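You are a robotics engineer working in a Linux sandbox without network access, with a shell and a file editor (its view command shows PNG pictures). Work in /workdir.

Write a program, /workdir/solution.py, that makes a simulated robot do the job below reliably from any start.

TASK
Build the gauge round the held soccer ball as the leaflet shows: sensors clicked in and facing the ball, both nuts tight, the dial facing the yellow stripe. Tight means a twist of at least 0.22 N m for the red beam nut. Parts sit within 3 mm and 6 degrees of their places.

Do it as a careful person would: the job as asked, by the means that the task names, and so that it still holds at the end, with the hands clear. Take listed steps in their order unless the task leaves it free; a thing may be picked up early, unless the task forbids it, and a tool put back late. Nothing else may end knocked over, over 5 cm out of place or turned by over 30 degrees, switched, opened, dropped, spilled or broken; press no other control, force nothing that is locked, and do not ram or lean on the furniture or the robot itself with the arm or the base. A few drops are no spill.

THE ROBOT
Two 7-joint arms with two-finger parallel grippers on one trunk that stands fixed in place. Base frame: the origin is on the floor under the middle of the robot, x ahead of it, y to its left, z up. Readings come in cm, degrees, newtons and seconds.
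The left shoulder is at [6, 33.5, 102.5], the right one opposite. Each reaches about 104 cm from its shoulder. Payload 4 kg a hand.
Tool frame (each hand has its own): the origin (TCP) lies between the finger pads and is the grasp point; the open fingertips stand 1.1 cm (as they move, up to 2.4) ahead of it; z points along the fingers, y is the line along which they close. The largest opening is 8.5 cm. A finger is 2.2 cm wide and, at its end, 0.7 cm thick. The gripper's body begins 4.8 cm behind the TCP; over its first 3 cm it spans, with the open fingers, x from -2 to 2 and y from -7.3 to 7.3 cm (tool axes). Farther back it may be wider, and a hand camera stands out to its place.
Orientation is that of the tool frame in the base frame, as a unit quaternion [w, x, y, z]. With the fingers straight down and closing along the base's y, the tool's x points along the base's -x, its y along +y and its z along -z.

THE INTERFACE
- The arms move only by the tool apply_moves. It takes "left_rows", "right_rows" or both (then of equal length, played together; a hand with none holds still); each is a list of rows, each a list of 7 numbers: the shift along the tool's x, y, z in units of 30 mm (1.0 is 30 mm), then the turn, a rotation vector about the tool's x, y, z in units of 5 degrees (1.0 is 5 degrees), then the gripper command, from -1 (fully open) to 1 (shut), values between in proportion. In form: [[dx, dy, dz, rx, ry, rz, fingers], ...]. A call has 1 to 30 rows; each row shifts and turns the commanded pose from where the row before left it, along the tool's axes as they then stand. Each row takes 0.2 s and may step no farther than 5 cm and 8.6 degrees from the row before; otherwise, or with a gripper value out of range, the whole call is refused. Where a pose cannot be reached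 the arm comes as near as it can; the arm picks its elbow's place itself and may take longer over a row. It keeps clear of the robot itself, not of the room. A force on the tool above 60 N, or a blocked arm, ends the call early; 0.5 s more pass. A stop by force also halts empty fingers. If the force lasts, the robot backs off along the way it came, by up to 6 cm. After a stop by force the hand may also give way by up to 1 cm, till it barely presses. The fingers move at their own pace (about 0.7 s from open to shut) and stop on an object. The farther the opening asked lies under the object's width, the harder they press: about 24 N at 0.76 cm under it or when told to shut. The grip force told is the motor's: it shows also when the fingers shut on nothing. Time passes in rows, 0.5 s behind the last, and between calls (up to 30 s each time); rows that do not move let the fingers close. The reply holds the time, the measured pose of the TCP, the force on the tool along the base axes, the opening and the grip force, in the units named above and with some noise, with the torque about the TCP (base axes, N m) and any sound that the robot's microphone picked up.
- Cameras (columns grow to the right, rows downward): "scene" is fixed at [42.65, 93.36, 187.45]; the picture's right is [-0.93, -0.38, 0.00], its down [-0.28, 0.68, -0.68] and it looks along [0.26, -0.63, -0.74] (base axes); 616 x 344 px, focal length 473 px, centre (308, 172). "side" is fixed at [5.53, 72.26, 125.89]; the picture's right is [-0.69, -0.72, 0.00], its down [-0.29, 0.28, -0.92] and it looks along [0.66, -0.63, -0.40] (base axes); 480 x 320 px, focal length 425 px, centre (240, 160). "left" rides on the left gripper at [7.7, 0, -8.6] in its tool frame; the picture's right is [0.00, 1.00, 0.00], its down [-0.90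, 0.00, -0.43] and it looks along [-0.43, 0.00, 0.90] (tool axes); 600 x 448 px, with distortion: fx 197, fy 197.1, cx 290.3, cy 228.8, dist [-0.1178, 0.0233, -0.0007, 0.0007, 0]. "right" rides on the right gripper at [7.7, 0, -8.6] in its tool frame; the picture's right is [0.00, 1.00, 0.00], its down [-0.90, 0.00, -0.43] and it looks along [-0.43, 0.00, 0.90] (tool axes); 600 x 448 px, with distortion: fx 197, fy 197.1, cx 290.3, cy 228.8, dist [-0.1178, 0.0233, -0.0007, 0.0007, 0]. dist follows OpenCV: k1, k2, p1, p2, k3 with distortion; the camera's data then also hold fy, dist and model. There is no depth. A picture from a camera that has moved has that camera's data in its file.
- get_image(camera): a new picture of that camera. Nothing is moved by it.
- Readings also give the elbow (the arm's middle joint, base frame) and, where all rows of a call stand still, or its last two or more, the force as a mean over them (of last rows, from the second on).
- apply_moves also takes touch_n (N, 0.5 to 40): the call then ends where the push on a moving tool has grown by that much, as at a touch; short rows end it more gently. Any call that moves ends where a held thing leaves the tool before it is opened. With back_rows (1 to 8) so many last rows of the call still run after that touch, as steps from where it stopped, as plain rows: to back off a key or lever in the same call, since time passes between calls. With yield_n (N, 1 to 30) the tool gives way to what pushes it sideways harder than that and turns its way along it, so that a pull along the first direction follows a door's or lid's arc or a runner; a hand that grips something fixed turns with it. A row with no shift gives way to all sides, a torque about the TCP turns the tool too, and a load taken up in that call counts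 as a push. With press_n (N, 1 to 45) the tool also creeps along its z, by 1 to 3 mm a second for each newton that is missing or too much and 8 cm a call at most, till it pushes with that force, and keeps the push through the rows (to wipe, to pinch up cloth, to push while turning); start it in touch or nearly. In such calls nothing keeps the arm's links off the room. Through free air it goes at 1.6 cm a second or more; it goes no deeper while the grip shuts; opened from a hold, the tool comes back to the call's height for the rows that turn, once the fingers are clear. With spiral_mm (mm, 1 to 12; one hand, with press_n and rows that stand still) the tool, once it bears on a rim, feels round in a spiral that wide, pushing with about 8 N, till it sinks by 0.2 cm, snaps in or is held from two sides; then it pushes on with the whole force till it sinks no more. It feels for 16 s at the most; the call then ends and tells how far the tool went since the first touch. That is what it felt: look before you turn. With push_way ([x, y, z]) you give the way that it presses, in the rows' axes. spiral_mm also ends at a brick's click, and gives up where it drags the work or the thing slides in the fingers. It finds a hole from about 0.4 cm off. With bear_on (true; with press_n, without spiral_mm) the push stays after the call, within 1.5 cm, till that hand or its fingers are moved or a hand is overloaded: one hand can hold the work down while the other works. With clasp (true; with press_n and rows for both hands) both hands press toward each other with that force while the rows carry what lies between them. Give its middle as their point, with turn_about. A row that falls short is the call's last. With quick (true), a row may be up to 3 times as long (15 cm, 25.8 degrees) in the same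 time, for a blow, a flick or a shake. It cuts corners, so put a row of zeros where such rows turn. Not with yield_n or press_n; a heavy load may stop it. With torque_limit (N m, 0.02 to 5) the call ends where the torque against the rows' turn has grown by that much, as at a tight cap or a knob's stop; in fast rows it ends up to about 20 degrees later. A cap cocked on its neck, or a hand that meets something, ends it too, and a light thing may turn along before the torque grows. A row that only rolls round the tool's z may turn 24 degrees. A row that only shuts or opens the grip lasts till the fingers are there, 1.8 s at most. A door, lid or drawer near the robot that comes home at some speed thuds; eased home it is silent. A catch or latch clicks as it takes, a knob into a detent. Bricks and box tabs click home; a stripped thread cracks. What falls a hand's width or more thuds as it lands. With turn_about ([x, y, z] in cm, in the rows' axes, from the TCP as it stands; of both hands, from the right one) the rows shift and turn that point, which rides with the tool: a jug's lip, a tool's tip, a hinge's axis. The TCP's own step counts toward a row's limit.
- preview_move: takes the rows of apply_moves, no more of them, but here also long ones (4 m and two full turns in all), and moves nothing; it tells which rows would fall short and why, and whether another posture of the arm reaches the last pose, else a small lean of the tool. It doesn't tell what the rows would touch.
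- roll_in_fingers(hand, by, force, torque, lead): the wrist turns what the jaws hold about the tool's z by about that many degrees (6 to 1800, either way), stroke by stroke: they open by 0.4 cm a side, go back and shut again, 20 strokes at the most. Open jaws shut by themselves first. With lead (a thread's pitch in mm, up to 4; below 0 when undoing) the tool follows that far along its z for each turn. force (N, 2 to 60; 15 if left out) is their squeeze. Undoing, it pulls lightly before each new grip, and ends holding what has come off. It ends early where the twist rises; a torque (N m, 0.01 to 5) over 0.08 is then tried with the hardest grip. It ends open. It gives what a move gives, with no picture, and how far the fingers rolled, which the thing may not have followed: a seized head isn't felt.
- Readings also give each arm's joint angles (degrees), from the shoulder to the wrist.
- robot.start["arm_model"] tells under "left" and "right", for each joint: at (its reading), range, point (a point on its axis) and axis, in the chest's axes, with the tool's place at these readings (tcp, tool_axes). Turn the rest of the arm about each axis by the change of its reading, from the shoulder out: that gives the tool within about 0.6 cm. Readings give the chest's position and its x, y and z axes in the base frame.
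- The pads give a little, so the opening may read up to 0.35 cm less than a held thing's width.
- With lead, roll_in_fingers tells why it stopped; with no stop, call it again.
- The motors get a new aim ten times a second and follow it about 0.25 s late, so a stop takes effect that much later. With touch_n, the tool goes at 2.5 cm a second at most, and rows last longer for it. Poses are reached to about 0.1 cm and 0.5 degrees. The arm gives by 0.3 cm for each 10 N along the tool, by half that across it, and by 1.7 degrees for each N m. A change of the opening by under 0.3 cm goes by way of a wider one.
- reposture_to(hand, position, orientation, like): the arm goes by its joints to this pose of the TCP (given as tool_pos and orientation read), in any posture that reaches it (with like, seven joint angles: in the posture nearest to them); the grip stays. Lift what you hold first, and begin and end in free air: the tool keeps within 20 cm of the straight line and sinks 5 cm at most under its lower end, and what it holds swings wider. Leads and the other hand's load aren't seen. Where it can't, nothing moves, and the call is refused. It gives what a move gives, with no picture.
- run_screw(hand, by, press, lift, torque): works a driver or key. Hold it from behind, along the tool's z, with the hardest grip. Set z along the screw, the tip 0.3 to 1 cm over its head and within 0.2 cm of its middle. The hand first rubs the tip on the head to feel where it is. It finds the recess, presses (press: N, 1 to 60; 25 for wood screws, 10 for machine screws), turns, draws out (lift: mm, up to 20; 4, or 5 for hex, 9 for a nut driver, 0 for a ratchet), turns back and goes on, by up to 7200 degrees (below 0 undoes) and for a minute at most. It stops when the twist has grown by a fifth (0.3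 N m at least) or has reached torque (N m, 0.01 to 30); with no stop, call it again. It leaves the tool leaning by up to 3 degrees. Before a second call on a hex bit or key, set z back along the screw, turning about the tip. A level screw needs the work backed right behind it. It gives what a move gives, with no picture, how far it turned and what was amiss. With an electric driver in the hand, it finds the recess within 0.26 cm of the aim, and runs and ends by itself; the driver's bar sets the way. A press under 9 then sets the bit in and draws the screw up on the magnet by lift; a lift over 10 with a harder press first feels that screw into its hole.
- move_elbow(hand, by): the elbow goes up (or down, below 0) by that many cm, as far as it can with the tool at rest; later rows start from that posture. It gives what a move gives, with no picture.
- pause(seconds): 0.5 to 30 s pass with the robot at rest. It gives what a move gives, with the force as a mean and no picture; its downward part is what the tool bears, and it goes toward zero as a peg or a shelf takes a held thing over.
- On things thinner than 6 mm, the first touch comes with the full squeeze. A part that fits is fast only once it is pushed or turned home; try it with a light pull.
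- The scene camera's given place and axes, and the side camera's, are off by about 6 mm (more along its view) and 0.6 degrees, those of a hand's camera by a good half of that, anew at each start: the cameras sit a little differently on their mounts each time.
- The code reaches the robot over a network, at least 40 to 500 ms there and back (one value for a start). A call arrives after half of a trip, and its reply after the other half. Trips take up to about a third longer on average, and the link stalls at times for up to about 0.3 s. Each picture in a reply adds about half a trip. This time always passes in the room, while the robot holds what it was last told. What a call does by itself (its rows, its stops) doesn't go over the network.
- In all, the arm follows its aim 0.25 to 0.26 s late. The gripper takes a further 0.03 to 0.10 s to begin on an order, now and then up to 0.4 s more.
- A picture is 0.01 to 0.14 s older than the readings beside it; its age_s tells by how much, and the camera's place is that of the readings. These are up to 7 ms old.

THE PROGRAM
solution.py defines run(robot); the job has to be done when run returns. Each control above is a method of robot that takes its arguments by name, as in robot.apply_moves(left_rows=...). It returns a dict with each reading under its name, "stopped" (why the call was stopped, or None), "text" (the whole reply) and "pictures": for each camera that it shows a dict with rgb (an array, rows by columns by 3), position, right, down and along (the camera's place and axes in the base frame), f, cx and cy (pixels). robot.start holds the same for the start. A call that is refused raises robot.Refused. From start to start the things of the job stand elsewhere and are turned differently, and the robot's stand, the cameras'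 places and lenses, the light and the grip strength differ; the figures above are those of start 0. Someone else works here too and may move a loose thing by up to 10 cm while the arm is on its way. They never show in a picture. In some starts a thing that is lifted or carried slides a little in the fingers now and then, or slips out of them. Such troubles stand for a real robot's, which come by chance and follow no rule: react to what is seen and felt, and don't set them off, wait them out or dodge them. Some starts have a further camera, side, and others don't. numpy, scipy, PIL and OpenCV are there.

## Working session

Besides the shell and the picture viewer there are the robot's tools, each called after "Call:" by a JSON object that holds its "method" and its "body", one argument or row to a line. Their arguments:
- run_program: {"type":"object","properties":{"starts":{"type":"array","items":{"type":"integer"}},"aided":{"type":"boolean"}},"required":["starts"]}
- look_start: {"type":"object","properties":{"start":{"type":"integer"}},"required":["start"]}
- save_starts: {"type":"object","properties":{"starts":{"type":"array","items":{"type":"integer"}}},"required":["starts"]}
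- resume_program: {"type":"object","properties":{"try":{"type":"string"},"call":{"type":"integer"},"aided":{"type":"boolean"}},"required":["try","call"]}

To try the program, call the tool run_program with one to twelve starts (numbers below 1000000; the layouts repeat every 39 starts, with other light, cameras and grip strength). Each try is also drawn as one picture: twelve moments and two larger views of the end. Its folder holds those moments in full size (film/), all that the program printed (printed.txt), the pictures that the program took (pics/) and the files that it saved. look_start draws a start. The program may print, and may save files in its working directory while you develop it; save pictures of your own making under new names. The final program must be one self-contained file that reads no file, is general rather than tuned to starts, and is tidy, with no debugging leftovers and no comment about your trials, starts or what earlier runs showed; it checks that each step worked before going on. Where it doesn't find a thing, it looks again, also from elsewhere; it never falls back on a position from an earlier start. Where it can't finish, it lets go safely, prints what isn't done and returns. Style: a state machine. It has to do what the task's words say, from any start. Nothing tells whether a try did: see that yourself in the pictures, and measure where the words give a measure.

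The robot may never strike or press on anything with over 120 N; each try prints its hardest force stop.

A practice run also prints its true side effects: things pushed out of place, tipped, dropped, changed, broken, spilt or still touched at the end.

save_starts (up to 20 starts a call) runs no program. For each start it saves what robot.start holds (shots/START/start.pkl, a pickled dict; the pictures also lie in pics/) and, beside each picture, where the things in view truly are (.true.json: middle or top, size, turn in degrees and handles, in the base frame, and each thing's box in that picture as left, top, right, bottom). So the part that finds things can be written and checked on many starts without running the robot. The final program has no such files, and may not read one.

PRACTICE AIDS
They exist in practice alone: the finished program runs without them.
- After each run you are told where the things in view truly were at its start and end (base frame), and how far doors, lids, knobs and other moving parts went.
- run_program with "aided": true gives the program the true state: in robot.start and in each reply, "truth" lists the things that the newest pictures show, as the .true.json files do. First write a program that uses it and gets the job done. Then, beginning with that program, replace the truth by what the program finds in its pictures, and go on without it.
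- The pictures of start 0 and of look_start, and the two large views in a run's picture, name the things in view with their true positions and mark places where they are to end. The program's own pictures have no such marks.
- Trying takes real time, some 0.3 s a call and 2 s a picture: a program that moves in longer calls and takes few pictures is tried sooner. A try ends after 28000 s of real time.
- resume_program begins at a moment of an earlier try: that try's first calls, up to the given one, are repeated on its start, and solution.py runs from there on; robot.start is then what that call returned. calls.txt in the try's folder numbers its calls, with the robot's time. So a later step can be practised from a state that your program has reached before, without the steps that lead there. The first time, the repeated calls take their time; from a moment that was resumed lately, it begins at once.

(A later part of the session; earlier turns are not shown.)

Call:
{"method": "run_program", "body": {
  "starts": [34,35,38,39,40,41,42,43,46,48],
  "aided": true
}}

```text
start 34: the program ran to its end; ended at 2005 s after 802 calls; force stops 0; side effects: none; picture: runs/030_start34/film.png
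truly, at the start (base frame, cm): profile post middle [68.7, 16.3, 75.5], turned -98.0 degrees; square spacer middle [83.6, -33.6, 77.0], turned -76.0 degrees; sensor carrier middle [67.8, -40.9, 75.3], turned -84.0 degrees; profile post middle [71.9, 24.9, 75.5], turned -88.0 degrees; square spacer middle [76.6, -42.0, 77.0], turned -89.0 degrees; sensor carrier middle [68.5, -54.3, 75.3], turned -65.0 degrees; gauge beam middle [76.8, 31.4, 74.8], turned -3.0 degrees; gauge bush middle [56.0, -9.6, 75.2], turned -79.0 degrees; dial gauge middle [56.7, -51.1, 80.4], turned -88.0 degrees; distance sensor middle [56.3, -39.0, 79.3], turned -88.0 degrees; red beam nut middle [58.3, 9.2, 74.9], turned -90.0 degrees; distance sensor middle [56.5, -44.5, 79.3], turned -88.0 degrees; red beam nut middle [60.9, -31.6, 74.9], turned -76.0 degrees; soccer ball middle [71.8, -9.8, 90.1], turned 150.0 degrees
truly, at the end (base frame, cm): profile post middle [71.8, -27.3, 90.5], turned -90.0 degrees; square spacer middle [71.8, -27.3, 83.2], turned -90.0 degrees; sensor carrier middle [71.8, -25.5, 87.5], turned 90.0 degrees; profile post middle [71.8, 7.7, 90.5], turned -90.0 degrees; square spacer middle [71.8, 7.7, 83.2], turned 90.0 degrees; sensor carrier middle [71.8, 5.9, 87.5], turned -90.0 degrees; gauge beam middle [71.8, -9.8, 103.8], turned -90.0 degrees; gauge bush middle [71.8, -9.8, 104.4], turned -54.0 degrees; dial gauge middle [71.8, -9.8, 107.0], turned -90.0 degrees; distance sensor middle [71.8, -23.0, 89.8], turned 90.0 degrees; red beam nut middle [71.8, 7.7, 105.5], turned 18.0 degrees; distance sensor middle [71.8, 3.3, 89.8], turned -91.0 degrees; red beam nut middle [71.8, -27.3, 105.5], turned -108.0 degrees; gauge block middle [56.5, -45.0, 76.1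], turned -88.0 degrees
right spacer: INJECTED at [ 72. -30. 114.]
right spacer: it lies otherwise than planned for
right spacer: something has been moved
right carrier: INJECTED at [ 74. -46.  81.]
left carrier: stopped in row 13 (right hand): the held thing left the tool; the commanded pose is now the measured one
left nut: INJECTED at [70. 20. 84.]
left nut: stopped in row 16 (left hand): the held thing left the tool; the commanded pose is now the measured one
left nut: it lies otherwise than planned for
dial: INJECTED at [ 67. -19. 114.]
The gauge is built.

start 35: the program ran to its end; ended at 2309 s after 1135 calls; force stops 0; side effects: none; picture: runs/030_start35/film.png
truly, at the start (base frame, cm): profile post middle [75.5, 16.8, 75.5], turned -79.0 degrees; square spacer middle [75.1, -36.3, 77.0], turned -93.0 degrees; sensor carrier middle [66.4, -40.3, 75.3], turned -83.0 degrees; profile post middle [74.2, 24.5, 75.5], turned -90.0 degrees; square spacer middle [83.1, -47.4, 77.0], turned -66.0 degrees; sensor carrier middle [72.3, -54.6, 75.3], turned -99.0 degrees; gauge beam middle [72.2, 31.6, 74.8], turned -6.0 degrees; gauge bush middle [59.9, -7.0, 75.2], turned -74.0 degrees; dial gauge middle [58.6, -54.0, 80.4], turned -82.0 degrees; distance sensor middle [57.0, -42.0, 79.3], turned -82.0 degrees; red beam nut middle [56.1, 11.8, 74.9], turned -76.0 degrees; distance sensor middle [57.7, -47.4, 79.3], turned -82.0 degrees; red beam nut middle [61.1, -31.0, 74.9], turned -100.0 degrees; soccer ball middle [71.8, -9.8, 90.1], turned 150.0 degrees; gauge block middle [57.8, -47.9, 76.1], turned -82.0 degrees
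truly, at the end (base frame, cm): profile post middle [71.8, -27.3, 90.5], turned -91.0 degrees; square spacer middle [71.8, 7.7, 83.2], turned -90.0 degrees; sensor carrier middle [71.8, -25.5, 87.5], turned 89.0 degrees; profile post middle [71.8, 7.7, 90.5], turned -90.0 degrees; square spacer middle [71.8, -27.3, 83.2], turned -90.0 degrees; sensor carrier middle [71.8, 5.9, 87.5], turned -90.0 degrees; gauge beam middle [71.8, -9.8, 103.8], turned -90.0 degrees; gauge bush middle [71.8, -9.9, 104.4], turned -75.0 degrees; dial gauge middle [71.8, -9.9, 107.0], turned -90.0 degrees; distance sensor middle [71.8, -23.0, 89.8], turned 90.0 degrees; red beam nut middle [57.7, 52.8, 74.9], turned -110.0 degrees; distance sensor middle [71.8, 3.3, 89.8], turned -91.0 degrees; red beam nut middle [71.8, -27.3, 105.5], turned -119.0 degrees; gauge block middle [57.8, -47.9, 76.1], turned -82.0 degrees
left post: stopped in row 23 (left hand): the held thing left the tool; the commanded pose is now the measured one
left carrier: INJECTED at [ 56. -17.  82.]
left carrier: something has been moved
left nut: INJECTED at [ 72.   9. 111.]
left nut: something has been moved
left nut: something has been moved
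left nut: something has been moved
left nut: something has been moved
left nut: the part is not to be seen
left nut: something has been moved
SKIPPED left nut
bush: INJECTED at [ 68.  -7. 109.]
bush: something has been moved
bush: something has been moved
bush: it lies otherwise than planned for
bush: something has been moved
dial: INJECTED at [ 76. -24. 114.]
The gauge is built.

start 38: the program ran to its end; ended at 1853 s after 864 calls; force stops 0; side effects: none; picture: runs/030_start38/film.png
truly, at the start (base frame, cm): profile post middle [78.1, 17.7, 75.5], turned -99.0 degrees; square spacer middle [74.3, -39.3, 77.0], turned -97.0 degrees; sensor carrier middle [66.6, -40.0, 75.3], turned -91.0 degrees; profile post middle [71.7, 25.3, 75.5], turned -89.0 degrees; square spacer middle [67.9, -49.4, 77.0], turned -103.0 degrees; sensor carrier middle [77.4, -55.0, 75.3], turned -109.0 degrees; gauge beam middle [77.0, 34.7, 74.8], turned 2.0 degrees; gauge bush middle [61.9, -0.5, 75.2], turned -114.0 degrees; dial gauge middle [56.4, -49.5, 80.4], turned -95.0 degrees; distance sensor middle [57.4, -37.5, 79.3], turned -95.0 degrees; red beam nut middle [57.4, 12.3, 74.9], turned -111.0 degrees; distance sensor middle [56.9, -42.9, 79.3], turned -95.0 degrees; red beam nut middle [60.0, -29.0, 74.9], turned -83.0 degrees; soccer ball middle [71.8, -9.8, 90.1], turned 150.0 degrees
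truly, at the end (base frame, cm): profile post middle [71.8, -27.3, 90.5], turned -91.0 degrees; square spacer middle [71.8, -27.3, 83.2], turned -90.0 degrees; sensor carrier middle [71.8, 5.9, 87.5], turned -90.0 degrees; profile post middle [71.8, 7.7, 90.5], turned -90.0 degrees; square spacer middle [71.8, 7.7, 83.2], turned -90.0 degrees; sensor carrier middle [71.8, -25.5, 87.5], turned 89.0 degrees; gauge beam middle [71.7, -9.7, 103.8], turned -90.0 degrees; gauge bush middle [60.3, -68.7, 75.3], turned 91.0 degrees; dial gauge middle [56.4, -49.5, 80.4], turned -95.0 degrees; distance sensor middle [71.8, -22.9, 89.8], turned 90.0 degrees; red beam nut middle [71.8, -27.3, 105.5], turned -148.0 degrees; distance sensor middle [71.8, 3.3, 89.8], turned -92.0 degrees; red beam nut middle [71.8, 7.7, 105.5], turned 101.0 degrees; gauge block middle [56.9, -43.4, 76.1], turned -95.0 degrees
left post: INJECTED at [72. 16. 92.]
right carrier: the fingers met something on their way to it
beam: INJECTED at [82. 15. 89.]
right nut: stopped in row 25 (right hand): the held thing left the tool; the commanded pose is now the measured one
left nut: the right arm finds no way to its next place
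bush: INJECTED at [ 69.  -9. 110.]
bush: something has been moved
bush: something has been moved
bush: something has been moved
bush: something has been moved
bush: something has been moved
bush: something has been moved
bush: it lies otherwise than planned for
bush: something has been moved
Not done: bush, dial

start 39: the program ran to its end; ended at 1515 s after 725 calls; force stops 0; side effects: frame bush on the floor; picture: runs/030_start39/film.png
truly, at the start (base frame, cm): profile post middle [73.0, 17.1, 75.5], turned -82.0 degrees; square spacer middle [83.0, -36.9, 77.0], turned -119.0 degrees; sensor carrier middle [68.0, -40.7, 75.3], turned -87.0 degrees; profile post middle [69.0, 26.9, 75.5], turned -89.0 degrees; square spacer middle [81.5, -43.5, 77.0], turned -100.0 degrees; sensor carrier middle [70.0, -55.1, 75.3], turned -115.0 degrees; gauge beam middle [72.7, 34.2, 74.8], turned 4.0 degrees; gauge bush middle [58.8, -3.8, 75.2], turned -112.0 degrees; dial gauge middle [57.2, -49.9, 80.4], turned -94.0 degrees; distance sensor middle [58.1, -37.8, 79.3], turned -94.0 degrees; red beam nut middle [54.3, 12.2, 74.9], turned -88.0 degrees; distance sensor middle [57.7, -43.3, 79.3], turned -94.0 degrees; red beam nut middle [55.6, -29.2, 74.9], turned -75.0 degrees; soccer ball middle [71.8, -9.8, 90.1], turned 150.0 degrees; gauge block middle [57.7, -43.8, 76.1], turned -94.0 degrees
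truly, at the end (base frame, cm): profile post middle [71.8, -27.3, 90.5], turned -91.0 degrees; square spacer middle [71.8, 7.7, 83.2], turned 180.0 degrees; sensor carrier middle [71.8, 5.9, 87.5], turned -91.0 degrees; profile post middle [71.8, 7.6, 90.5], turned -91.0 degrees; square spacer middle [71.8, -27.3, 83.2], turned -90.0 degrees; sensor carrier middle [71.8, -25.5, 87.5], turned 89.0 degrees; gauge beam middle [71.8, -9.8, 103.8], turned -90.0 degrees; gauge bush middle [-66.1, 120.0, 1.2], turned -50.0 degrees; dial gauge middle [57.2, -49.9, 80.4], turned -94.0 degrees; distance sensor middle [71.8, -22.9, 89.8], turned 91.0 degrees; red beam nut middle [71.8, 7.6, 105.5], turned -158.0 degrees; distance sensor middle [71.8, 3.3, 89.8], turned -91.0 degrees; red beam nut middle [71.8, -27.3, 105.5], turned -117.0 degrees; gauge block middle [57.7, -43.8, 76.1], turned -94.0 degrees
left spacer: the right arm fell short
left nut: INJECTED at [75. 28. 82.]
bush: INJECTED at [ 70.  -7. 110.]
bush: the part is not to be seen
bush: there is no way to take it to its place
bush: there is no way to take it to its place
bush: the part is not to be seen
Not done: bush, dial

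start 40: the program ran to its end; ended at 1811 s after 746 calls; force stops 0; side effects: none; picture: runs/030_start40/film.png
truly, at the start (base frame, cm): profile post middle [71.8, 17.3, 75.5], turned -83.0 degrees; square spacer middle [84.4, -35.1, 77.0], turned -103.0 degrees; sensor carrier middle [64.2, -37.4, 75.3], turned -90.0 degrees; profile post middle [70.9, 23.9, 75.5], turned -90.0 degrees; square spacer middle [70.2, -41.5, 77.0], turned -92.0 degrees; sensor carrier middle [69.1, -54.5, 75.3], turned -102.0 degrees; gauge beam middle [75.9, 30.3, 74.8], turned -2.0 degrees; gauge bush middle [55.4, -8.0, 75.2], turned -106.0 degrees; dial gauge middle [56.5, -49.3, 80.4], turned -93.0 degrees; distance sensor middle [57.0, -37.2, 79.3], turned -93.0 degrees; red beam nut middle [58.7, 10.1, 74.9], turned -84.0 degrees; distance sensor middle [56.8, -42.7, 79.3], turned -93.0 degrees; red beam nut middle [58.5, -29.2, 74.9], turned -73.0 degrees; soccer ball middle [71.8, -9.8, 90.1], turned 150.0 degrees; gauge block middle [56.7, -43.2, 76.1], turned -93.0 degrees
truly, at the end (base frame, cm): profile post middle [71.8, -27.3, 90.5], turned -90.0 degrees; square spacer middle [71.8, 7.7, 83.2], turned -90.0 degrees; sensor carrier middle [71.8, 5.9, 87.5], turned -91.0 degrees; profile post middle [71.8, 7.7, 90.5], turned -91.0 degrees; square spacer middle [71.8, -27.4, 83.2], turned -90.0 degrees; sensor carrier middle [71.8, -25.5, 87.5], turned 90.0 degrees; gauge beam middle [71.8, -9.8, 103.8], turned -90.0 degrees; gauge bush middle [71.8, -9.8, 104.4], turned -112.0 degrees; dial gauge middle [71.8, -9.8, 107.0], turned -90.0 degrees; distance sensor middle [71.8, 3.3, 89.8], turned -92.0 degrees; red beam nut middle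 [71.8, 7.7, 105.5], turned -146.0 degrees; distance sensor middle [71.8, -22.9, 89.8], turned 91.0 degrees; red beam nut middle [71.8, -27.3, 105.5], turned 3.0 degrees; gauge block middle [56.6, -43.2, 76.1], turned -93.0 degrees
right carrier: INJECTED at [ 74. -53.  81.]
right sensor: INJECTED at [ 63. -31.  84.]
dial: INJECTED at [ 66. -35.  93.]
The gauge is built.

start 41: the program ran to its end; ended at 1852 s after 868 calls; force stops 0; side effects: frame bush on the floor; picture: runs/030_start41/film.png
truly, at the start (base frame, cm): profile post middle [74.0, 16.6, 75.5], turned -100.0 degrees; square spacer middle [87.7, -32.2, 77.0], turned -96.0 degrees; sensor carrier middle [68.0, -38.5, 75.3], turned -84.0 degrees; profile post middle [69.6, 25.9, 75.5], turned -95.0 degrees; square spacer middle [86.1, -40.3, 77.0], turned -113.0 degrees; sensor carrier middle [74.4, -54.1, 75.3], turned -80.0 degrees; gauge beam middle [72.0, 35.8, 74.8], turned -3.0 degrees; gauge bush middle [59.4, 3.1, 75.2], turned -105.0 degrees; dial gauge middle [56.3, -54.8, 80.4], turned -94.0 degrees; distance sensor middle [57.0, -42.7, 79.3], turned -94.0 degrees; red beam nut middle [58.3, 9.2, 74.9], turned -90.0 degrees; distance sensor middle [56.7, -48.2, 79.3], turned -94.0 degrees; red beam nut middle [58.0, -32.0, 74.9], turned -126.0 degrees; soccer ball middle [71.8, -9.8, 90.1], turned 150.0 degrees
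truly, at the end (base frame, cm): profile post middle [71.8, -27.3, 90.5], turned -91.0 degrees; square spacer middle [71.8, 7.7, 83.2], turned 180.0 degrees; sensor carrier middle [71.8, 5.9, 87.5], turned -90.0 degrees; profile post middle [71.8, 7.7, 90.5], turned -90.0 degrees; square spacer middle [71.8, -27.3, 83.2], turned -90.0 degrees; sensor carrier middle [71.8, -25.5, 87.5], turned 89.0 degrees; gauge beam middle [71.7, -9.8, 103.8], turned -90.0 degrees; gauge bush middle [-46.8, -55.9, 1.3], turned 26.0 degrees; dial gauge middle [56.3, -54.8, 80.4], turned -94.0 degrees; distance sensor middle [71.8, -22.9, 89.8], turned 90.0 degrees; red beam nut middle [71.8, -27.3, 105.5], turned -44.0 degrees; distance sensor middle [71.8, 3.3, 89.8], turned -92.0 degrees; red beam nut middle [71.8, 7.7, 105.5], turned 154.0 degrees; gauge block middle [56.6, -48.7, 76.1], turned -94.0 degrees
left spacer: it is not between the fingers
left spacer: the right arm fell short
left sensor: the hand met something over the place
right nut: INJECTED at [ 72. -39.  90.]
bush: INJECTED at [ 69.  -7. 110.]
bush: the part is not to be seen
bush: the part is not to be seen
bush: the part is not to be seen
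Not done: bush, dial

start 42: the program ran to its end; ended at 2298 s after 1091 calls; force stops 0; side effects: none; picture: runs/030_start42/film.png
truly, at the start (base frame, cm): profile post middle [74.6, 19.1, 75.5], turned -86.0 degrees; square spacer middle [80.2, -34.3, 77.0], turned -60.0 degrees; sensor carrier middle [67.0, -38.3, 75.3], turned -93.0 degrees; profile post middle [73.1, 24.9, 75.5], turned -90.0 degrees; square spacer middle [87.7, -34.0, 77.0], turned -121.0 degrees; sensor carrier middle [66.3, -49.9, 75.3], turned -90.0 degrees; gauge beam middle [76.9, 32.2, 74.8], turned -4.0 degrees; gauge bush middle [56.3, 3.7, 75.2], turned -108.0 degrees; dial gauge middle [58.1, -48.2, 80.4], turned -84.0 degrees; distance sensor middle [56.8, -36.2, 79.3], turned -84.0 degrees; red beam nut middle [56.2, 11.0, 74.9], turned -111.0 degrees; distance sensor middle [57.4, -41.7, 79.3], turned -84.0 degrees; red beam nut middle [58.3, -28.8, 74.9], turned -90.0 degrees; soccer ball middle [71.8, -9.8, 90.1], turned 150.0 degrees; gauge block middle [57.4, -42.2, 76.1], turned -84.0 degrees
truly, at the end (base frame, cm): profile post middle [71.8, -27.3, 90.5], turned -90.0 degrees; square spacer middle [71.8, -27.3, 83.2], turned -90.0 degrees; sensor carrier middle [71.8, 5.9, 87.5], turned -90.0 degrees; profile post middle [71.8, 7.7, 90.5], turned -90.0 degrees; square spacer middle [71.8, 7.7, 83.2], turned 180.0 degrees; sensor carrier middle [71.8, -25.5, 87.5], turned 90.0 degrees; gauge beam middle [71.8, -9.8, 103.8], turned -90.0 degrees; gauge bush middle [71.8, -9.8, 104.4], turned -31.0 degrees; dial gauge middle [84.2, -38.6, 76.3], turned 152.0 degrees; distance sensor middle [71.8, -22.9, 89.8], turned 90.0 degrees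; red beam nut middle [71.8, 7.7, 105.5], turned -136.0 degrees; distance sensor middle [71.7, 3.3, 89.8], turned -91.0 degrees; red beam nut middle [71.8, -27.3, 105.5], turned -10.0 degrees; gauge block middle [57.4, -42.2, 76.1], turned -84.0 degrees
left post: something has been moved
right carrier: INJECTED at [ 78. -49.  83.]
left sensor: INJECTED at [64.  6. 91.]
left sensor: it lies otherwise than planned for
beam: INJECTED at [79. 22. 88.]
bush: INJECTED at [ 63.   2. 104.]
bush: something has been moved
bush: something has been moved
bush: something has been moved
bush: something has been moved
bush: something has been moved
bush: something has been moved
dial: INJECTED at [ 63. -40.  89.]
dial: there is no way to take it to its place
dial: there is no way to take it to its place
dial: there is no way to take it to its place
dial: there is no way to take it to its place
dial: there is no way to take it to its place
dial: there is no way to take it to its place
dial: there is no way to take it to its place
dial: there is no way to take it to its place
Not done: dial

start 43: the program ran to its end; ended at 2128 s after 881 calls; force stops 0; side effects: none; picture: runs/030_start43/film.png
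truly, at the start (base frame, cm): profile post middle [73.8, 17.4, 75.5], turned -85.0 degrees; square spacer middle [82.7, -32.1, 77.0], turned -57.0 degrees; sensor carrier middle [66.2, -38.6, 75.3], turned -84.0 degrees; profile post middle [74.2, 25.7, 75.5], turned -89.0 degrees; square spacer middle [81.0, -47.6, 77.0], turned -97.0 degrees; sensor carrier middle [64.3, -54.9, 75.3], turned -110.0 degrees; gauge beam middle [76.2, 32.3, 74.8], turned 5.0 degrees; gauge bush middle [58.5, -9.9, 75.2], turned -122.0 degrees; dial gauge middle [55.6, -53.8, 80.4], turned -90.0 degrees; distance sensor middle [55.5, -41.7, 79.3], turned -90.0 degrees; red beam nut middle [58.1, 10.1, 74.9], turned -97.0 degrees; distance sensor middle [55.5, -47.2, 79.3], turned -90.0 degrees; red beam nut middle [57.2, -33.9, 74.9], turned -77.0 degrees; soccer ball middle [71.8, -9.8, 90.1], turned 150.0 degrees; gauge block middle [55.5, -47.7, 76.1], turned -90.0 degrees
truly, at the end (base frame, cm): 
left post: INJECTED at [70. 11. 95.]
left spacer: INJECTED at [ 60. -23.  85.]
left carrier: INJECTED at [ 58. -25.  81.]
right sensor: INJECTED at [ 69. -38.  82.]
bush: INJECTED at [ 70.  -8. 110.]
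bush: something has been moved
bush: something has been moved
bush: the fingers did not close on it
bush: there is no way to take it to its place
bush: there is no way to take it to its place
bush: it lies otherwise than planned for
bush: something has been moved
bush: there is no way to take it to its place
Not done: bush, dial

start 46: the program ran to its end; ended at 1839 s after 916 calls; force stops 0; side effects: frame bush on the floor; picture: runs/030_start46/film.png
truly, at the start (base frame, cm): profile post middle [76.5, 16.0, 75.5], turned -98.0 degrees; square spacer middle [78.2, -37.6, 77.0], turned -116.0 degrees; sensor carrier middle [66.2, -37.8, 75.3], turned -110.0 degrees; profile post middle [77.6, 25.5, 75.5], turned -92.0 degrees; square spacer middle [81.4, -46.5, 77.0], turned -60.0 degrees; sensor carrier middle [66.4, -54.8, 75.3], turned -92.0 degrees; gauge beam middle [77.4, 36.4, 74.8], turned -4.0 degrees; gauge bush middle [59.2, -2.4, 75.2], turned -58.0 degrees; dial gauge middle [57.2, -52.0, 80.4], turned -92.0 degrees; distance sensor middle [57.7, -39.9, 79.3], turned -92.0 degrees; red beam nut middle [56.0, 12.1, 74.9], turned -86.0 degrees; distance sensor middle [57.4, -45.4, 79.3], turned -92.0 degrees; red beam nut middle [58.3, -30.5, 74.9], turned -104.0 degrees; soccer ball middle [71.8, -9.8, 90.1], turned 150.0 degrees; gauge block middle [57.4, -45.9, 76.1], turned -92.0 degrees
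truly, at the end (base frame, cm): profile post middle [71.8, -27.3, 90.5], turned -91.0 degrees; square spacer middle [71.8, 7.7, 83.2], turned 180.0 degrees; sensor carrier middle [71.7, 5.9, 87.5], turned -91.0 degrees; profile post middle [71.8, 7.7, 90.5], turned -91.0 degrees; square spacer middle [71.8, -27.3, 83.2], turned -90.0 degrees; sensor carrier middle [71.8, -25.5, 87.5], turned 89.0 degrees; gauge beam middle [71.8, -9.8, 103.8], turned -90.0 degrees; gauge bush middle [3.7, 38.5, 1.3], turned -126.0 degrees; dial gauge middle [57.1, -51.9, 80.4], turned -93.0 degrees; distance sensor middle [71.8, -22.9, 89.8], turned 90.0 degrees; red beam nut middle [71.8, -27.3, 105.5], turned -138.0 degrees; distance sensor middle [71.7, 3.3, 89.8], turned -91.0 degrees; red beam nut middle [71.8, 7.7, 105.5], turned 40.0 degrees; gauge block middle [57.4, -45.9, 76.1], turned -93.0 degrees
right post: stopped in row 8 (left hand): the held thing left the tool; the commanded pose is now the measured one
left carrier: INJECTED at [57.  2. 83.]
right nut: INJECTED at [ 66. -35.  86.]
left nut: INJECTED at [ 60. -27.  81.]
left nut: it lies otherwise than planned for
left nut: stopped in row 23 (left hand): the held thing left the tool; the commanded pose is now the measured one
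left nut: it lies otherwise than planned for
bush: INJECTED at [ 70.  -7. 110.]
bush: the part is not to be seen
bush: the part is not to be seen
bush: the part is not to be seen
Not done: bush, dial

start 48: the program ran to its end; ended at 1977 s after 877 calls; force stops 0; side effects: none; picture: runs/030_start48/film.png
truly, at the start (base frame, cm): profile post middle [78.7, 17.4, 75.5], turned -89.0 degrees; square spacer middle [86.0, -35.6, 77.0], turned -118.0 degrees; sensor carrier middle [65.8, -38.1, 75.3], turned -86.0 degrees; profile post middle [69.4, 24.2, 75.5], turned -86.0 degrees; square spacer middle [75.9, -43.1, 77.0], turned -56.0 degrees; sensor carrier middle [69.2, -55.8, 75.3], turned -86.0 degrees; gauge beam middle [75.0, 35.1, 74.8], turned -9.0 degrees; gauge bush middle [59.6, 0.6, 75.2], turned -86.0 degrees; dial gauge middle [56.4, -49.9, 80.4], turned -99.0 degrees; distance sensor middle [58.2, -38.0, 79.3], turned -99.0 degrees; red beam nut middle [55.0, 10.3, 74.9], turned -73.0 degrees; distance sensor middle [57.4, -43.4, 79.3], turned -99.0 degrees; red beam nut middle [55.5, -30.4, 74.9], turned -94.0 degrees; soccer ball middle [71.8, -9.8, 90.1], turned 150.0 degrees; gauge block middle [57.3, -43.9, 76.1], turned -99.0 degrees
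truly, at the end (base frame, cm): profile post middle [71.8, 7.6, 90.5], turned 0.0 degrees; square spacer middle [71.8, 7.7, 83.2], turned 180.0 degrees; sensor carrier middle [71.8, 5.9, 87.5], turned -91.0 degrees; profile post middle [71.8, -27.3, 90.5], turned -90.0 degrees; square spacer middle [71.8, -27.3, 83.2], turned -90.0 degrees; sensor carrier middle [71.8, -25.5, 87.5], turned 90.0 degrees; gauge beam middle [71.9, -9.8, 103.8], turned -90.0 degrees; gauge bush middle [71.9, -9.8, 104.4], turned -92.0 degrees; dial gauge middle [71.9, -9.8, 107.0], turned -90.0 degrees; distance sensor middle [71.8, -22.9, 89.8], turned 91.0 degrees; red beam nut middle [71.8, 7.6, 105.5], turned -78.0 degrees; distance sensor middle [57.8, -41.6, 79.4], turned -86.0 degrees; red beam nut middle [71.8, -27.3, 105.5], turned -151.0 degrees; gauge block middle [58.4, -44.1, 76.1], turned -87.0 degrees
left post: INJECTED at [71.  8. 97.]
right carrier: INJECTED at [ 61. -34.  86.]
right carrier: the right arm finds no way to its next place
left carrier: INJECTED at [57.  5. 82.]
right sensor: INJECTED at [ 60. -44.  87.]
left sensor: there is no way to take it to its place
left sensor: there is no way to take it to its place
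left sensor: something has been moved
left sensor: there is no way to take it to its place
left sensor: there is no way to take it to its place
left sensor: there is no way to take it to its place
left sensor: something has been moved
left sensor: there is no way to take it to its place
left sensor: there is no way to take it to its place
SKIPPED left sensor
left nut: stopped in row 1 (left hand): the held thing left the tool; the commanded pose is now the measured one
left nut: it lies otherwise than planned for
left nut: it does not go into its place
left nut: stopped in row 8 (left hand): the arm was blocked; the commanded pose is now the measured one
left nut: stopped in row 7 (left hand): the arm was blocked; the commanded pose is now the measured one
dial: INJECTED at [ 64. -39.  91.]
The gauge is built.
```

```bash
cd /workdir; cat lg.py; for s in 39 41; do echo "--- $s"; grep -n -B14 "fell short" runs/030_start$s/log.txt | cut -c1-260 | grep -v "match\|picture"; done
```

```text
import sys,re
# lg.py run [from call] [to call] [all]
f=sys.argv[1]; a=int(sys.argv[2]) if len(sys.argv)>2 else 0; b=int(sys.argv[3]) if len(sys.argv)>3 else 1e9; n=0
for l in open(f'/workdir/runs/{f}/log.txt'):
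    m=re.match(r'\s+#(\d+)',l)
    if m: n=int(m[1])
    if n<a or n>b: continue
    if len(sys.argv)<5 and ((' repos ' in l and 'stopped' not in l) or ' picture ' in l or 'preview' in l or 'strain' in l or l.startswith('==')): continue
    l=l.rstrip().replace("the force on the tool changed by as much as was asked; cp now lies on the row's line, as far along as the tool got",'TOUCH').replace('stopped in ','').replace(' (left hand)','').replace(' (right hand)','').replace('; cp is now the measured one','').replace("'",'').replace(', ',' ')
    if 'J' not in sys.argv: l=re.sub(r' J\[.*?\]','',l)
    print(re.sub(r' +',' ',l)[:230])
--- 39
233-== left spacer/pick n 122 cpu 51 mem 302
234-  #123 t233.9 r apply6 {'touch_n': 6} p[ 82.01 -38.79  80.18] F[1.2, 0.0, 0.7] T[-0.03, 0.03, 0.0] w5.78/0.1 J[-20, 76, 9, 38, 117, -73, -74]  
238-  #125 t235.9 r apply1  p[ 81.98 -38.81  80.11] F[0.04, 0.1, 0.14] T[0.0, -0.03, 0.0] w3.98/31.6 J[-20, 76, 9, 38, 117, -73, -74]  
239-== left spacer/bring n 125 cpu 51 mem 302
240-  #126 t237.3 r apply4  p[ 81.88 -38.83  83.61] F[0.1, 0.9, -0.6] T[0.01, 0.01, 0.02] w3.98/32.0 J[-20, 73, 10, 38, 118, -75, -76]  
241-  #127 t238.8 r apply4  p[ 77.64 -38.28  84.72] F[0.1, 0.0, -0.7] T[0.0, 0.02, -0.02] w3.98/32.1 J[-18, 61, 10, 61, 117, -64, -77]  
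242-  #128 t240.6 r apply5  p[ 72.23 -37.63  85.97] F[-0.2, -0.7, 0.4] T[0.02, 0.01, 0.0] w3.98/31.7 J[-12, 50, 14, 80, 116, -54, -84]  
243-  #129 t247.4 r apply30  p[ 60.97   9.03 102.9 ] F[-0.6, -0.5, -0.8] T[-0.02, 0.02, 0.02] w3.98/31.3 J[88, 54, 83, 85, 120, -44, -172]  
244-  #130 t249.5 r apply10  p[ 63.98  11.41 113.71] F[-0.7, 0.4, -0.5] T[-0.02, 0.02, 0.0] w3.98/31.8 J[74, 69, 123, 61, 90, -85, -176]  
245:SETBACK the right arm fell short
--- 41
229-== left spacer/pick n 119 cpu 59 mem 301
230-  #120 t257.4 r apply5 {'touch_n': 6} p[ 87.54 -32.11  81.89] F[-0.1, 0.0, 0.3] T[-0.02, -0.01, 0.0] w5.79/0.0 J[-4, 75, -33, 25, -142, -65, -17]  
233-SETBACK it is not between the fingers
234-== left spacer/recover n 121 cpu 59 mem 301
235-  #122 t262.3 r apply4 {'touch_n': 10} p[ 87.59 -32.08  90.08] F[0.4, 0.2, -0.2] T[-0.01, 0.01, 0.03] w5.79/0.0 J[-1, 73, -35, 11, -143, -78, -12]  
236-== left spacer/look_round n 122 cpu 59 mem 301
237-  #123 t264.4 r apply1  p[ 87.59 -32.1   89.86] F[0.02, 0.13, 0.23] T[-0.02, 0.0, -0.03] w8.53/0.0 J[-1, 73, -35, 12, -143, -77, -12]  
238-  strain inf 1.30
239-  #124 t267.1 r apply5 {'touch_n': 10} p[ 87.31 -32.12  93.85] F[-0.9, -1.3, 0.1] T[0.0, -0.02, -0.02] w8.53/0.0 J[1, 74, -36, 1, -142, -85, -8]  
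240-  preview every row is in reach
241-  #126 t270.4 r apply2  p[ 83.94 -37.43  93.34] F[-0.1, -0.2, 0.2] T[0.04, 0.01, 0.0] w8.53/0.1 J[-12, 62, -37, 34, -143, -70, -15]  
242-  #127 t272.7 r apply7  p[ 61.72 -44.99  95.76] F[0.8, -0.3, -0.3] T[-0.01, 0.02, 0.01] w8.53/0.1 J[-42, 34, -46, 91, -147, -46, -20]  
243:SETBACK the right arm fell short
```

```bash
cd /workdir && for s in 35 38 42 43; do echo "--- $s"; sed -n '/INJECT bush/,$p' runs/030_start$s/log.txt | grep "found bush\|SETBACK\|^plan\|match app" | awk '/found/{l=$0;next} {if(l)print l; l=""; print}' | cut -c1-175 | head -42; done
```

```text
--- 35
SETBACK INJECTED at [ 68.  -7. 109.]
  found bush [64.4  8.8 75.7] lean 13 yaw -104 sup 0.75 n 78 sc 0.80 true [64.6, 8.6, 75.3] tilt 90
plan True right 5.54 0.00 p[63.3  9.1 78.1] yaw-7 pitch49 camup 4.40 -> p[ 70.9  -9.9 107.4] yaw-0 pitch40 camup 4.40
  match approach [-0.   -0.02  0.  ][0.6 0.3 0. ] sup 0.41 n 21 sc 0.44 ERR [-0.19  0.13  0.42] tilt 90/12
SETBACK something has been moved
  found bush [64.5  8.6 75.2] lean 0 yaw 106 sup 0.53 n 52 sc 0.55 true [64.6, 8.6, 75.3] tilt 90
plan True right 5.47 0.01 p[63.2  8.6 77.2] yaw1 pitch60 camup 4.40 -> p[ 70.4  -9.9 107. ] yaw-0 pitch60 camup 4.40
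  match approach [ 0.02  0.04 -0.  ][ 0.  0. -0.] sup 0.46 n 32 sc 0.53 ERR [-0.09  0.08 -0.13] tilt 90/0
SETBACK something has been moved
  found bush [64.6  8.9 76.4] lean 0 yaw -12 sup 0.46 n 45 sc 0.55 true [64.6, 8.6, 75.3] tilt 90
plan True left 5.57 0.00 p[63.4  8.1 78.4] yaw33 pitch70 camup 4.40 -> p[ 70.2 -10.3 106.9] yaw15 pitch70 camup 4.40
  match approach [-1.17 -0.39  0.01][0.1 0.  0. ] sup 0.62 n 45 sc 0.48 ERR [-1.16 -0.12  1.1 ] tilt 90/0
SETBACK it lies otherwise than planned for
plan True left 5.31 0.00 p[62.6  9.7 78.4] yaw-57 pitch70 camup 4.40 -> p[ 70.9  -8.6 106.9] yaw-60 pitch70 camup 4.40
  match approach [0.34 0.07 0.02][-0.3  0.  -0. ] sup 0.54 n 40 sc 0.38 ERR [-0.82 -0.05  1.12] tilt 90/0
SETBACK something has been moved
  found bush [64.4  8.5 75.1] lean 89 yaw -157 sup 0.87 n 113 sc 0.64 true [64.6, 8.6, 75.3] tilt 90
plan False right 15.33 0.00 p[63.6  8.6 77.1] yaw25 pitch21 camup 3.60 -> p[61.5  8.7 77.2] yaw30 pitch20 camup 4.40
  match approach [ 0.2  -0.1   0.09][-0.1 -0.1 -0.3] sup 0.82 n 66 sc 0.59 ERR [ 0.   -0.17 -0.07] tilt 90/89
plan True right 5.69 0.21 p[62.5  9.  77.3] yaw29 pitch20 camup 4.40 -> p[ 69.9  -9.9 106.1] yaw-0 pitch90 camup 4.40
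  match approach [-0.   -0.02 -0.  ][ 0.  -0.  -0.6] sup 0.90 n 70 sc 0.68 ERR [-0.17 -0.13  0.03] tilt 70/70
plan True right 3.96 0.06 p[ 58.1 -54.2  82.2] yaw7 pitch40 camup 7.40 -> p[ 71.3  -9.9 108.7] yaw-0 pitch40 camup 7.40
  match approach [-0.02  0.01 -0.  ][1.  0.1 0.5] sup 0.89 n 108 sc 0.60 ERR [-0.13 -0.09  0.1 ] tilt 1/1
SETBACK INJECTED at [ 76. -24. 114.]
plan False right 5.92 0.04 p[ 88.  -29.3  76.7] yaw30 pitch50 camup 7.60 -> p[ 74.6 -40.7  76.6] yaw30 pitch50 camup 7.60
  match approach [-0.01 -0.06 -0.  ][-0.   0.   0.4] sup 0.85 n 94 sc 0.50 ERR [-0.09 -0.17  0.05] tilt 90/90
plan True right 5.50 0.23 p[ 74.9 -40.   76.5] yaw176 pitch0 camdown 7.40 -> p[ 70.1  -9.9 108.3] yaw-0 pitch90 camup 7.40
  match approach [-0.06  0.06  0.  ][ 0.  -0.   0.5] sup 0.87 n 94 sc 0.47 ERR [-0.11 -0.15 -0.01] tilt 90/90
--- 38
SETBACK INJECTED at [ 69.  -9. 110.]
  found bush [ 60.3 -67.2  76.4] lean 70 yaw 178 sup 0.64 n 70 sc 0.74 true [60.3, -68.7, 75.3] tilt 90
plan True right 7.50 0.06 p[ 59.4 -65.5  77.9] yaw-25 pitch42 camdown 4.40 -> p[ 71.1 -10.8 107. ] yaw60 pitch60 camup 4.40
  match approach [-0.3  -0.86 -0.02][ 0.1 -0.  31.3] sup 0.58 n 31 sc 0.41 ERR [-0.24  0.67  1.03] tilt 90/70
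SETBACK something has been moved
  found bush [ 60.4 -68.4  75.2] lean 0 yaw -57 sup 0.49 n 51 sc 0.60 true [60.3, -68.7, 75.3] tilt 90
plan True right 8.23 0.00 p[ 60.3 -67.2  77.6] yaw-87 pitch50 camup 4.40 -> p[ 70.7  -9.1 107.3] yaw-30 pitch50 camup 4.40
  match approach [-0.05 -0.06 -0.  ][ 0. -0. -0.] sup 0.63 n 32 sc 0.34 ERR [ 0.05  0.27 -0.09] tilt 90/0
SETBACK something has been moved
  found bush [ 60.9 -67.8  76.4] lean 0 yaw -19 sup 0.51 n 52 sc 0.57 true [60.3, -68.7, 75.3] tilt 90
plan True right 7.38 0.20 p[ 60.9 -66.5  78.5] yaw-94 pitch60 camup 4.40 -> p[ 70.4  -9.6 107. ] yaw-0 pitch60 camup 4.40
  match approach [-0.28  0.02 -0.  ][-0. -0.  0.] sup 0.45 n 27 sc 0.34 ERR [0.28 0.9  1.11] tilt 90/0
SETBACK something has been moved
  found bush [ 60.4 -68.4  75.2] lean 0 yaw -57 sup 0.45 n 48 sc 0.59 true [60.3, -68.7, 75.3] tilt 90
plan True right 8.23 0.05 p[ 60.4 -67.2  77.6] yaw-87 pitch50 camup 4.40 -> p[ 70.6  -9.6 107.3] yaw-0 pitch50 camup 4.40
  match approach [-0.02 -0.08 -0.  ][-0. -0. -0.] sup 0.60 n 31 sc 0.36 ERR [ 0.12  0.22 -0.09] tilt 90/0
SETBACK something has been moved
  found bush [ 60.6 -68.3  75.2] lean 10 yaw 42 sup 0.61 n 63 sc 0.57 true [60.3, -68.7, 75.3] tilt 90
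plan True right 8.55 0.19 p[ 60.3 -67.4  77.7] yaw-86 pitch46 camup 4.40 -> p[ 70.7  -9.1 107.3] yaw-30 pitch50 camup 4.40
  match approach [-0.08 -0.09  0.02][0.9 0.2 0. ] sup 0.53 n 33 sc 0.38 ERR [ 0.2   0.27 -0.08] tilt 90/10
SETBACK something has been moved
  found bush [ 60.3 -68.3  75.2] lean 0 yaw -56 sup 0.50 n 54 sc 0.58 true [60.3, -68.7, 75.3] tilt 90
plan True right 8.81 0.41 p[ 60.6 -67.   77.4] yaw-101 pitch60 camup 4.40 -> p[ 71.4 -11.  107. ] yaw75 pitch60 camup 4.40
  match approach [ 0.03  0.   -0.  ][-0. -0.  0.] sup 0.48 n 29 sc 0.40 ERR [ 0.08  0.37 -0.08] tilt 90/0
SETBACK something has been moved
  found bush [ 60.2 -68.8  75.1] lean 70 yaw 114 sup 0.59 n 60 sc 0.55 true [60.3, -68.7, 75.3] tilt 90
plan False right 5.25 0.02 p[ 60.3 -67.1  76.9] yaw-90 pitch50 camup 4.90 -> p[ 73.4 -40.   76.9] yaw-0 pitch50 camup 4.90
  match approach [ 0.45 -0.01 -0.01][ -0.   -0.  -10.5] sup 0.56 n 44 sc 0.53 ERR [ 0.35 -0.03 -0.18] tilt 90/70
SETBACK it lies otherwise than planned for
plan False right 5.69 0.19 p[ 60.8 -67.4  77.2] yaw-90 pitch40 camup 4.80 -> p[ 73.7 -40.1  77.3] yaw-0 pitch40 camup 4.80
  match approach [-0.09  0.02  0.  ][-0.   0.  -4.8] sup 0.47 n 37 sc 0.51 ERR [ 0.26  0.01 -0.18] tilt 90/70
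SETBACK something has been moved
--- 42
SETBACK INJECTED at [ 63.   2. 104.]
  found bush [55.7  3.7 75.2] lean 0 yaw 15 sup 0.89 n 82 sc 0.73 true [55.3, 3.6, 75.3] tilt 90
plan True left 5.67 0.02 p[54.6  2.5 76.7] yaw45 pitch80 camup 4.40 -> p[ 70.1  -9.8 106.4] yaw0 pitch80 camup 4.40
  match approach [-0.9  -0.55 -0.  ][0.2 0.1 0. ] sup 0.43 n 32 sc 0.38 ERR [-0.49 -0.49 -0.09] tilt 90/1
SETBACK something has been moved
  found bush [55.2  3.5 75.2] lean 0 yaw 138 sup 0.45 n 49 sc 0.58 true [55.3, 3.6, 75.3] tilt 90
plan True right 5.76 0.42 p[54.   2.1 76.6] yaw48 pitch90 camup 4.40 -> p[ 69.8  -9.8 106.3] yaw0 pitch90 camup 4.40
  match approach [-0.37 -0.24 -0.  ][-0.  0.  0.] sup 0.46 n 36 sc 0.35 ERR [-0.43 -0.39 -0.11] tilt 90/0
SETBACK something has been moved
  found bush [55.4  3.6 74.5] lean 23 yaw -20 sup 0.60 n 68 sc 0.63 true [55.3, 3.6, 75.3] tilt 90
plan True right 6.53 0.23 p[54.3  2.3 76.5] yaw54 pitch63 camup 4.40 -> p[ 71.  -10.2 107.4] yaw30 pitch40 camup 4.40
  match approach [-0.04 -0.01 -0.03][ 0.1 -0.4 -0.3] sup 0.32 n 16 sc 0.34 ERR [ 0.03  0.02 -0.83] tilt 90/23
SETBACK something has been moved
  found bush [55.2  3.4 75.2] lean 0 yaw 156 sup 0.46 n 72 sc 0.57 true [55.3, 3.6, 75.3] tilt 90
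plan True left 5.87 0.02 p[54.3  2.3 77.2] yaw51 pitch70 camup 4.40 -> p[ 70.2 -10.2 106.9] yaw15 pitch70 camup 4.40
  match approach [-0.08 -0.01 -0.  ][-0.  0. -0.] sup 0.35 n 25 sc 0.42 ERR [-0.13 -0.17 -0.06] tilt 90/0
SETBACK something has been moved
  found bush [55.2  3.4 75.2] lean 0 yaw 134 sup 0.44 n 48 sc 0.59 true [55.3, 3.6, 75.3] tilt 90
plan True right 6.34 0.00 p[54.6  2.3 77.2] yaw59 pitch60 camup 4.40 -> p[ 70.5  -9.2 107. ] yaw-30 pitch60 camup 4.40
  match approach [-0.21 -0.22 -0.  ][0. 0. 0.] sup 0.49 n 33 sc 0.46 ERR [-0.27 -0.38 -0.13] tilt 90/0
SETBACK something has been moved
  found bush [55.4  3.8 75.2] lean 0 yaw -131 sup 0.44 n 48 sc 0.57 true [55.3, 3.6, 75.3] tilt 90
plan True left 5.79 0.00 p[54.3  2.6 76.7] yaw49 pitch80 camup 4.40 -> p[ 70.1  -9.8 106.4] yaw0 pitch80 camup 4.40
  match approach [ 0.05  0.36 -0.04][-0.   0.2 -0. ] sup 0.37 n 29 sc 0.36 ERR [ 0.1   0.57 -0.17] tilt 90/0
SETBACK something has been moved
  found bush [55.2  3.6 75.3] lean 87 yaw 79 sup 0.96 n 112 sc 0.62 true [55.3, 3.6, 75.3] tilt 90
plan True right 7.17 0.62 p[56.4  3.8 77.1] yaw-91 pitch15 camup 4.40 -> p[ 69.9 -10.3 106.1] yaw15 pitch90 camup 4.40
  match approach [ 0.03  0.03 -0.05][-0.1  0.2  0.7] sup 0.82 n 62 sc 0.51 ERR [-0.1   0.01 -0.02] tilt 90/88
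plan True right 3.80 0.06 p[ 57.6 -48.3  82.5] yaw6 pitch30 camup 7.40 -> p[ 71.3  -9.8 109. ] yaw0 pitch30 camup 7.40
  match approach [0.04 0.05 0.  ][ 0.   0.  -0.3] sup 0.74 n 55 sc 0.46 ERR [-0.17 -0.05  0.13] tilt 1/0
SETBACK INJECTED at [ 63. -40.  89.]
SETBACK there is no way to take it to its place
SETBACK there is no way to take it to its place
SETBACK there is no way to take it to its place
SETBACK there is no way to take it to its place
SETBACK there is no way to take it to its place
SETBACK there is no way to take it to its place
SETBACK there is no way to take it to its place
SETBACK there is no way to take it to its place
--- 43
SETBACK INJECTED at [ 70.  -8. 110.]
  found bush [53.5 11.9 75.2] lean 0 yaw -26 sup 0.89 n 85 sc 0.78 true [53.4, 11.8, 75.2] tilt 180
plan True right 5.70 0.08 p[52.5 10.7 76.7] yaw49 pitch80 camup 4.40 -> p[ 70.6 -10.8 106.4] yaw45 pitch80 camup 4.40
  match approach [-0.61 -0.53  0.  ][ 0.1 -0.1  0. ] sup 0.46 n 35 sc 0.49 ERR [-0.5  -0.4   0.01] tilt 180/0
SETBACK something has been moved
  found bush [53.5 12.  75.2] lean 0 yaw 57 sup 0.73 n 71 sc 0.67 true [53.4, 11.8, 75.2] tilt 180
plan True left 5.84 0.63 p[52.2 13.4 76.6] yaw-48 pitch90 camup 4.40 -> p[ 69.9  -9.7 106.3] yaw0 pitch90 camup 4.40
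  match approach [-0.56  0.62 -0.04][ 0. -0. -0.] sup 0.45 n 35 sc 0.46 ERR [-0.49  0.81 -0.06] tilt 180/0
SETBACK something has been moved
  found bush [53.3 12.1 74.5] lean 6 yaw 178 sup 0.82 n 75 sc 0.67 true [53.4, 11.8, 75.2] tilt 180
plan True left 6.03 0.02 p[52.6 13.6 76.3] yaw-62 pitch85 camup 4.40 -> p[ 70.   -9.2 106.5] yaw-15 pitch90 camup 4.40
  match approach [ 0.12 -0.11  0.2 ][-0.1 -0.5 -0. ] sup 0.63 n 49 sc 0.52 ERR [ 0.02  0.15 -0.5 ] tilt 180/6
SETBACK the fingers did not close on it
  found bush [53.5 12.1 75.2] lean 180 yaw 172 sup 0.70 n 109 sc 0.76 true [53.6, 11.9, 75.2] tilt 180
plan False left 4.12 0.00 p[53.5 12.1 77. ] yaw-1 pitch0 camup 4.30 -> p[68. 23. 77.] yaw-1 pitch0 camup 4.30
  match approach [ 0.02 -0.    0.  ][-0. -0. -0.] sup 0.75 n 63 sc 0.62 ERR [-0.1   0.18  0.04] tilt 180/180
plan False left 3.89 0.00 p[68.  23.1 77.4] yaw105 pitch0 camdown 4.30 -> p[68.  23.  77.4] yaw105 pitch0 camdown 4.30
  match approach [ 0.07 -0.1   0.  ][ 0.  0. -0.] sup 0.66 n 55 sc 0.57 ERR [0.01 0.1  0.  ] tilt 180/180
SETBACK there is no way to take it to its place
SETBACK there is no way to take it to its place
  found bush [68.1 23.3 74.6] lean 162 yaw 151 sup 0.69 n 119 sc 0.61 true [68.1, 23.0, 75.2] tilt 180
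plan False left 5.30 0.00 p[68.  23.2 77. ] yaw151 pitch0 camup 4.40 -> p[68.  23.  77.9] yaw76 pitch0 camup 4.40
  match approach [-0.12 -0.1   0.52][-6.1 -8.7 -0.1] sup 0.54 n 39 sc 0.58 ERR [-0.16  0.19 -0.04] tilt 180/162
SETBACK it lies otherwise than planned for
plan False left 4.43 0.00 p[68.  23.1 77.1] yaw-149 pitch0 camup 4.40 -> p[67.9 23.  77.5] yaw112 pitch0 camup 4.40
  match approach [-0.11  0.    0.06][-2.4 -3.   0. ] sup 0.49 n 35 sc 0.55 ERR [-0.29  0.2   0.02] tilt 180/161
plan False left 14.88 0.20 p[67.4 24.  77. ] yaw-62 pitch33 camdown 4.40 -> p[67.1 21.5 76.4] yaw60 pitch60 camup 4.40
  match approach [-0.51  0.47 -0.05][-0.1  0.1 -0. ] sup 0.47 n 42 sc 0.51 
SETBACK something has been moved
  found bush [67.8 23.2 75.2] lean 180 yaw -18 sup 0.59 n 96 sc 0.58 
SETBACK there is no way to take it to its place
```

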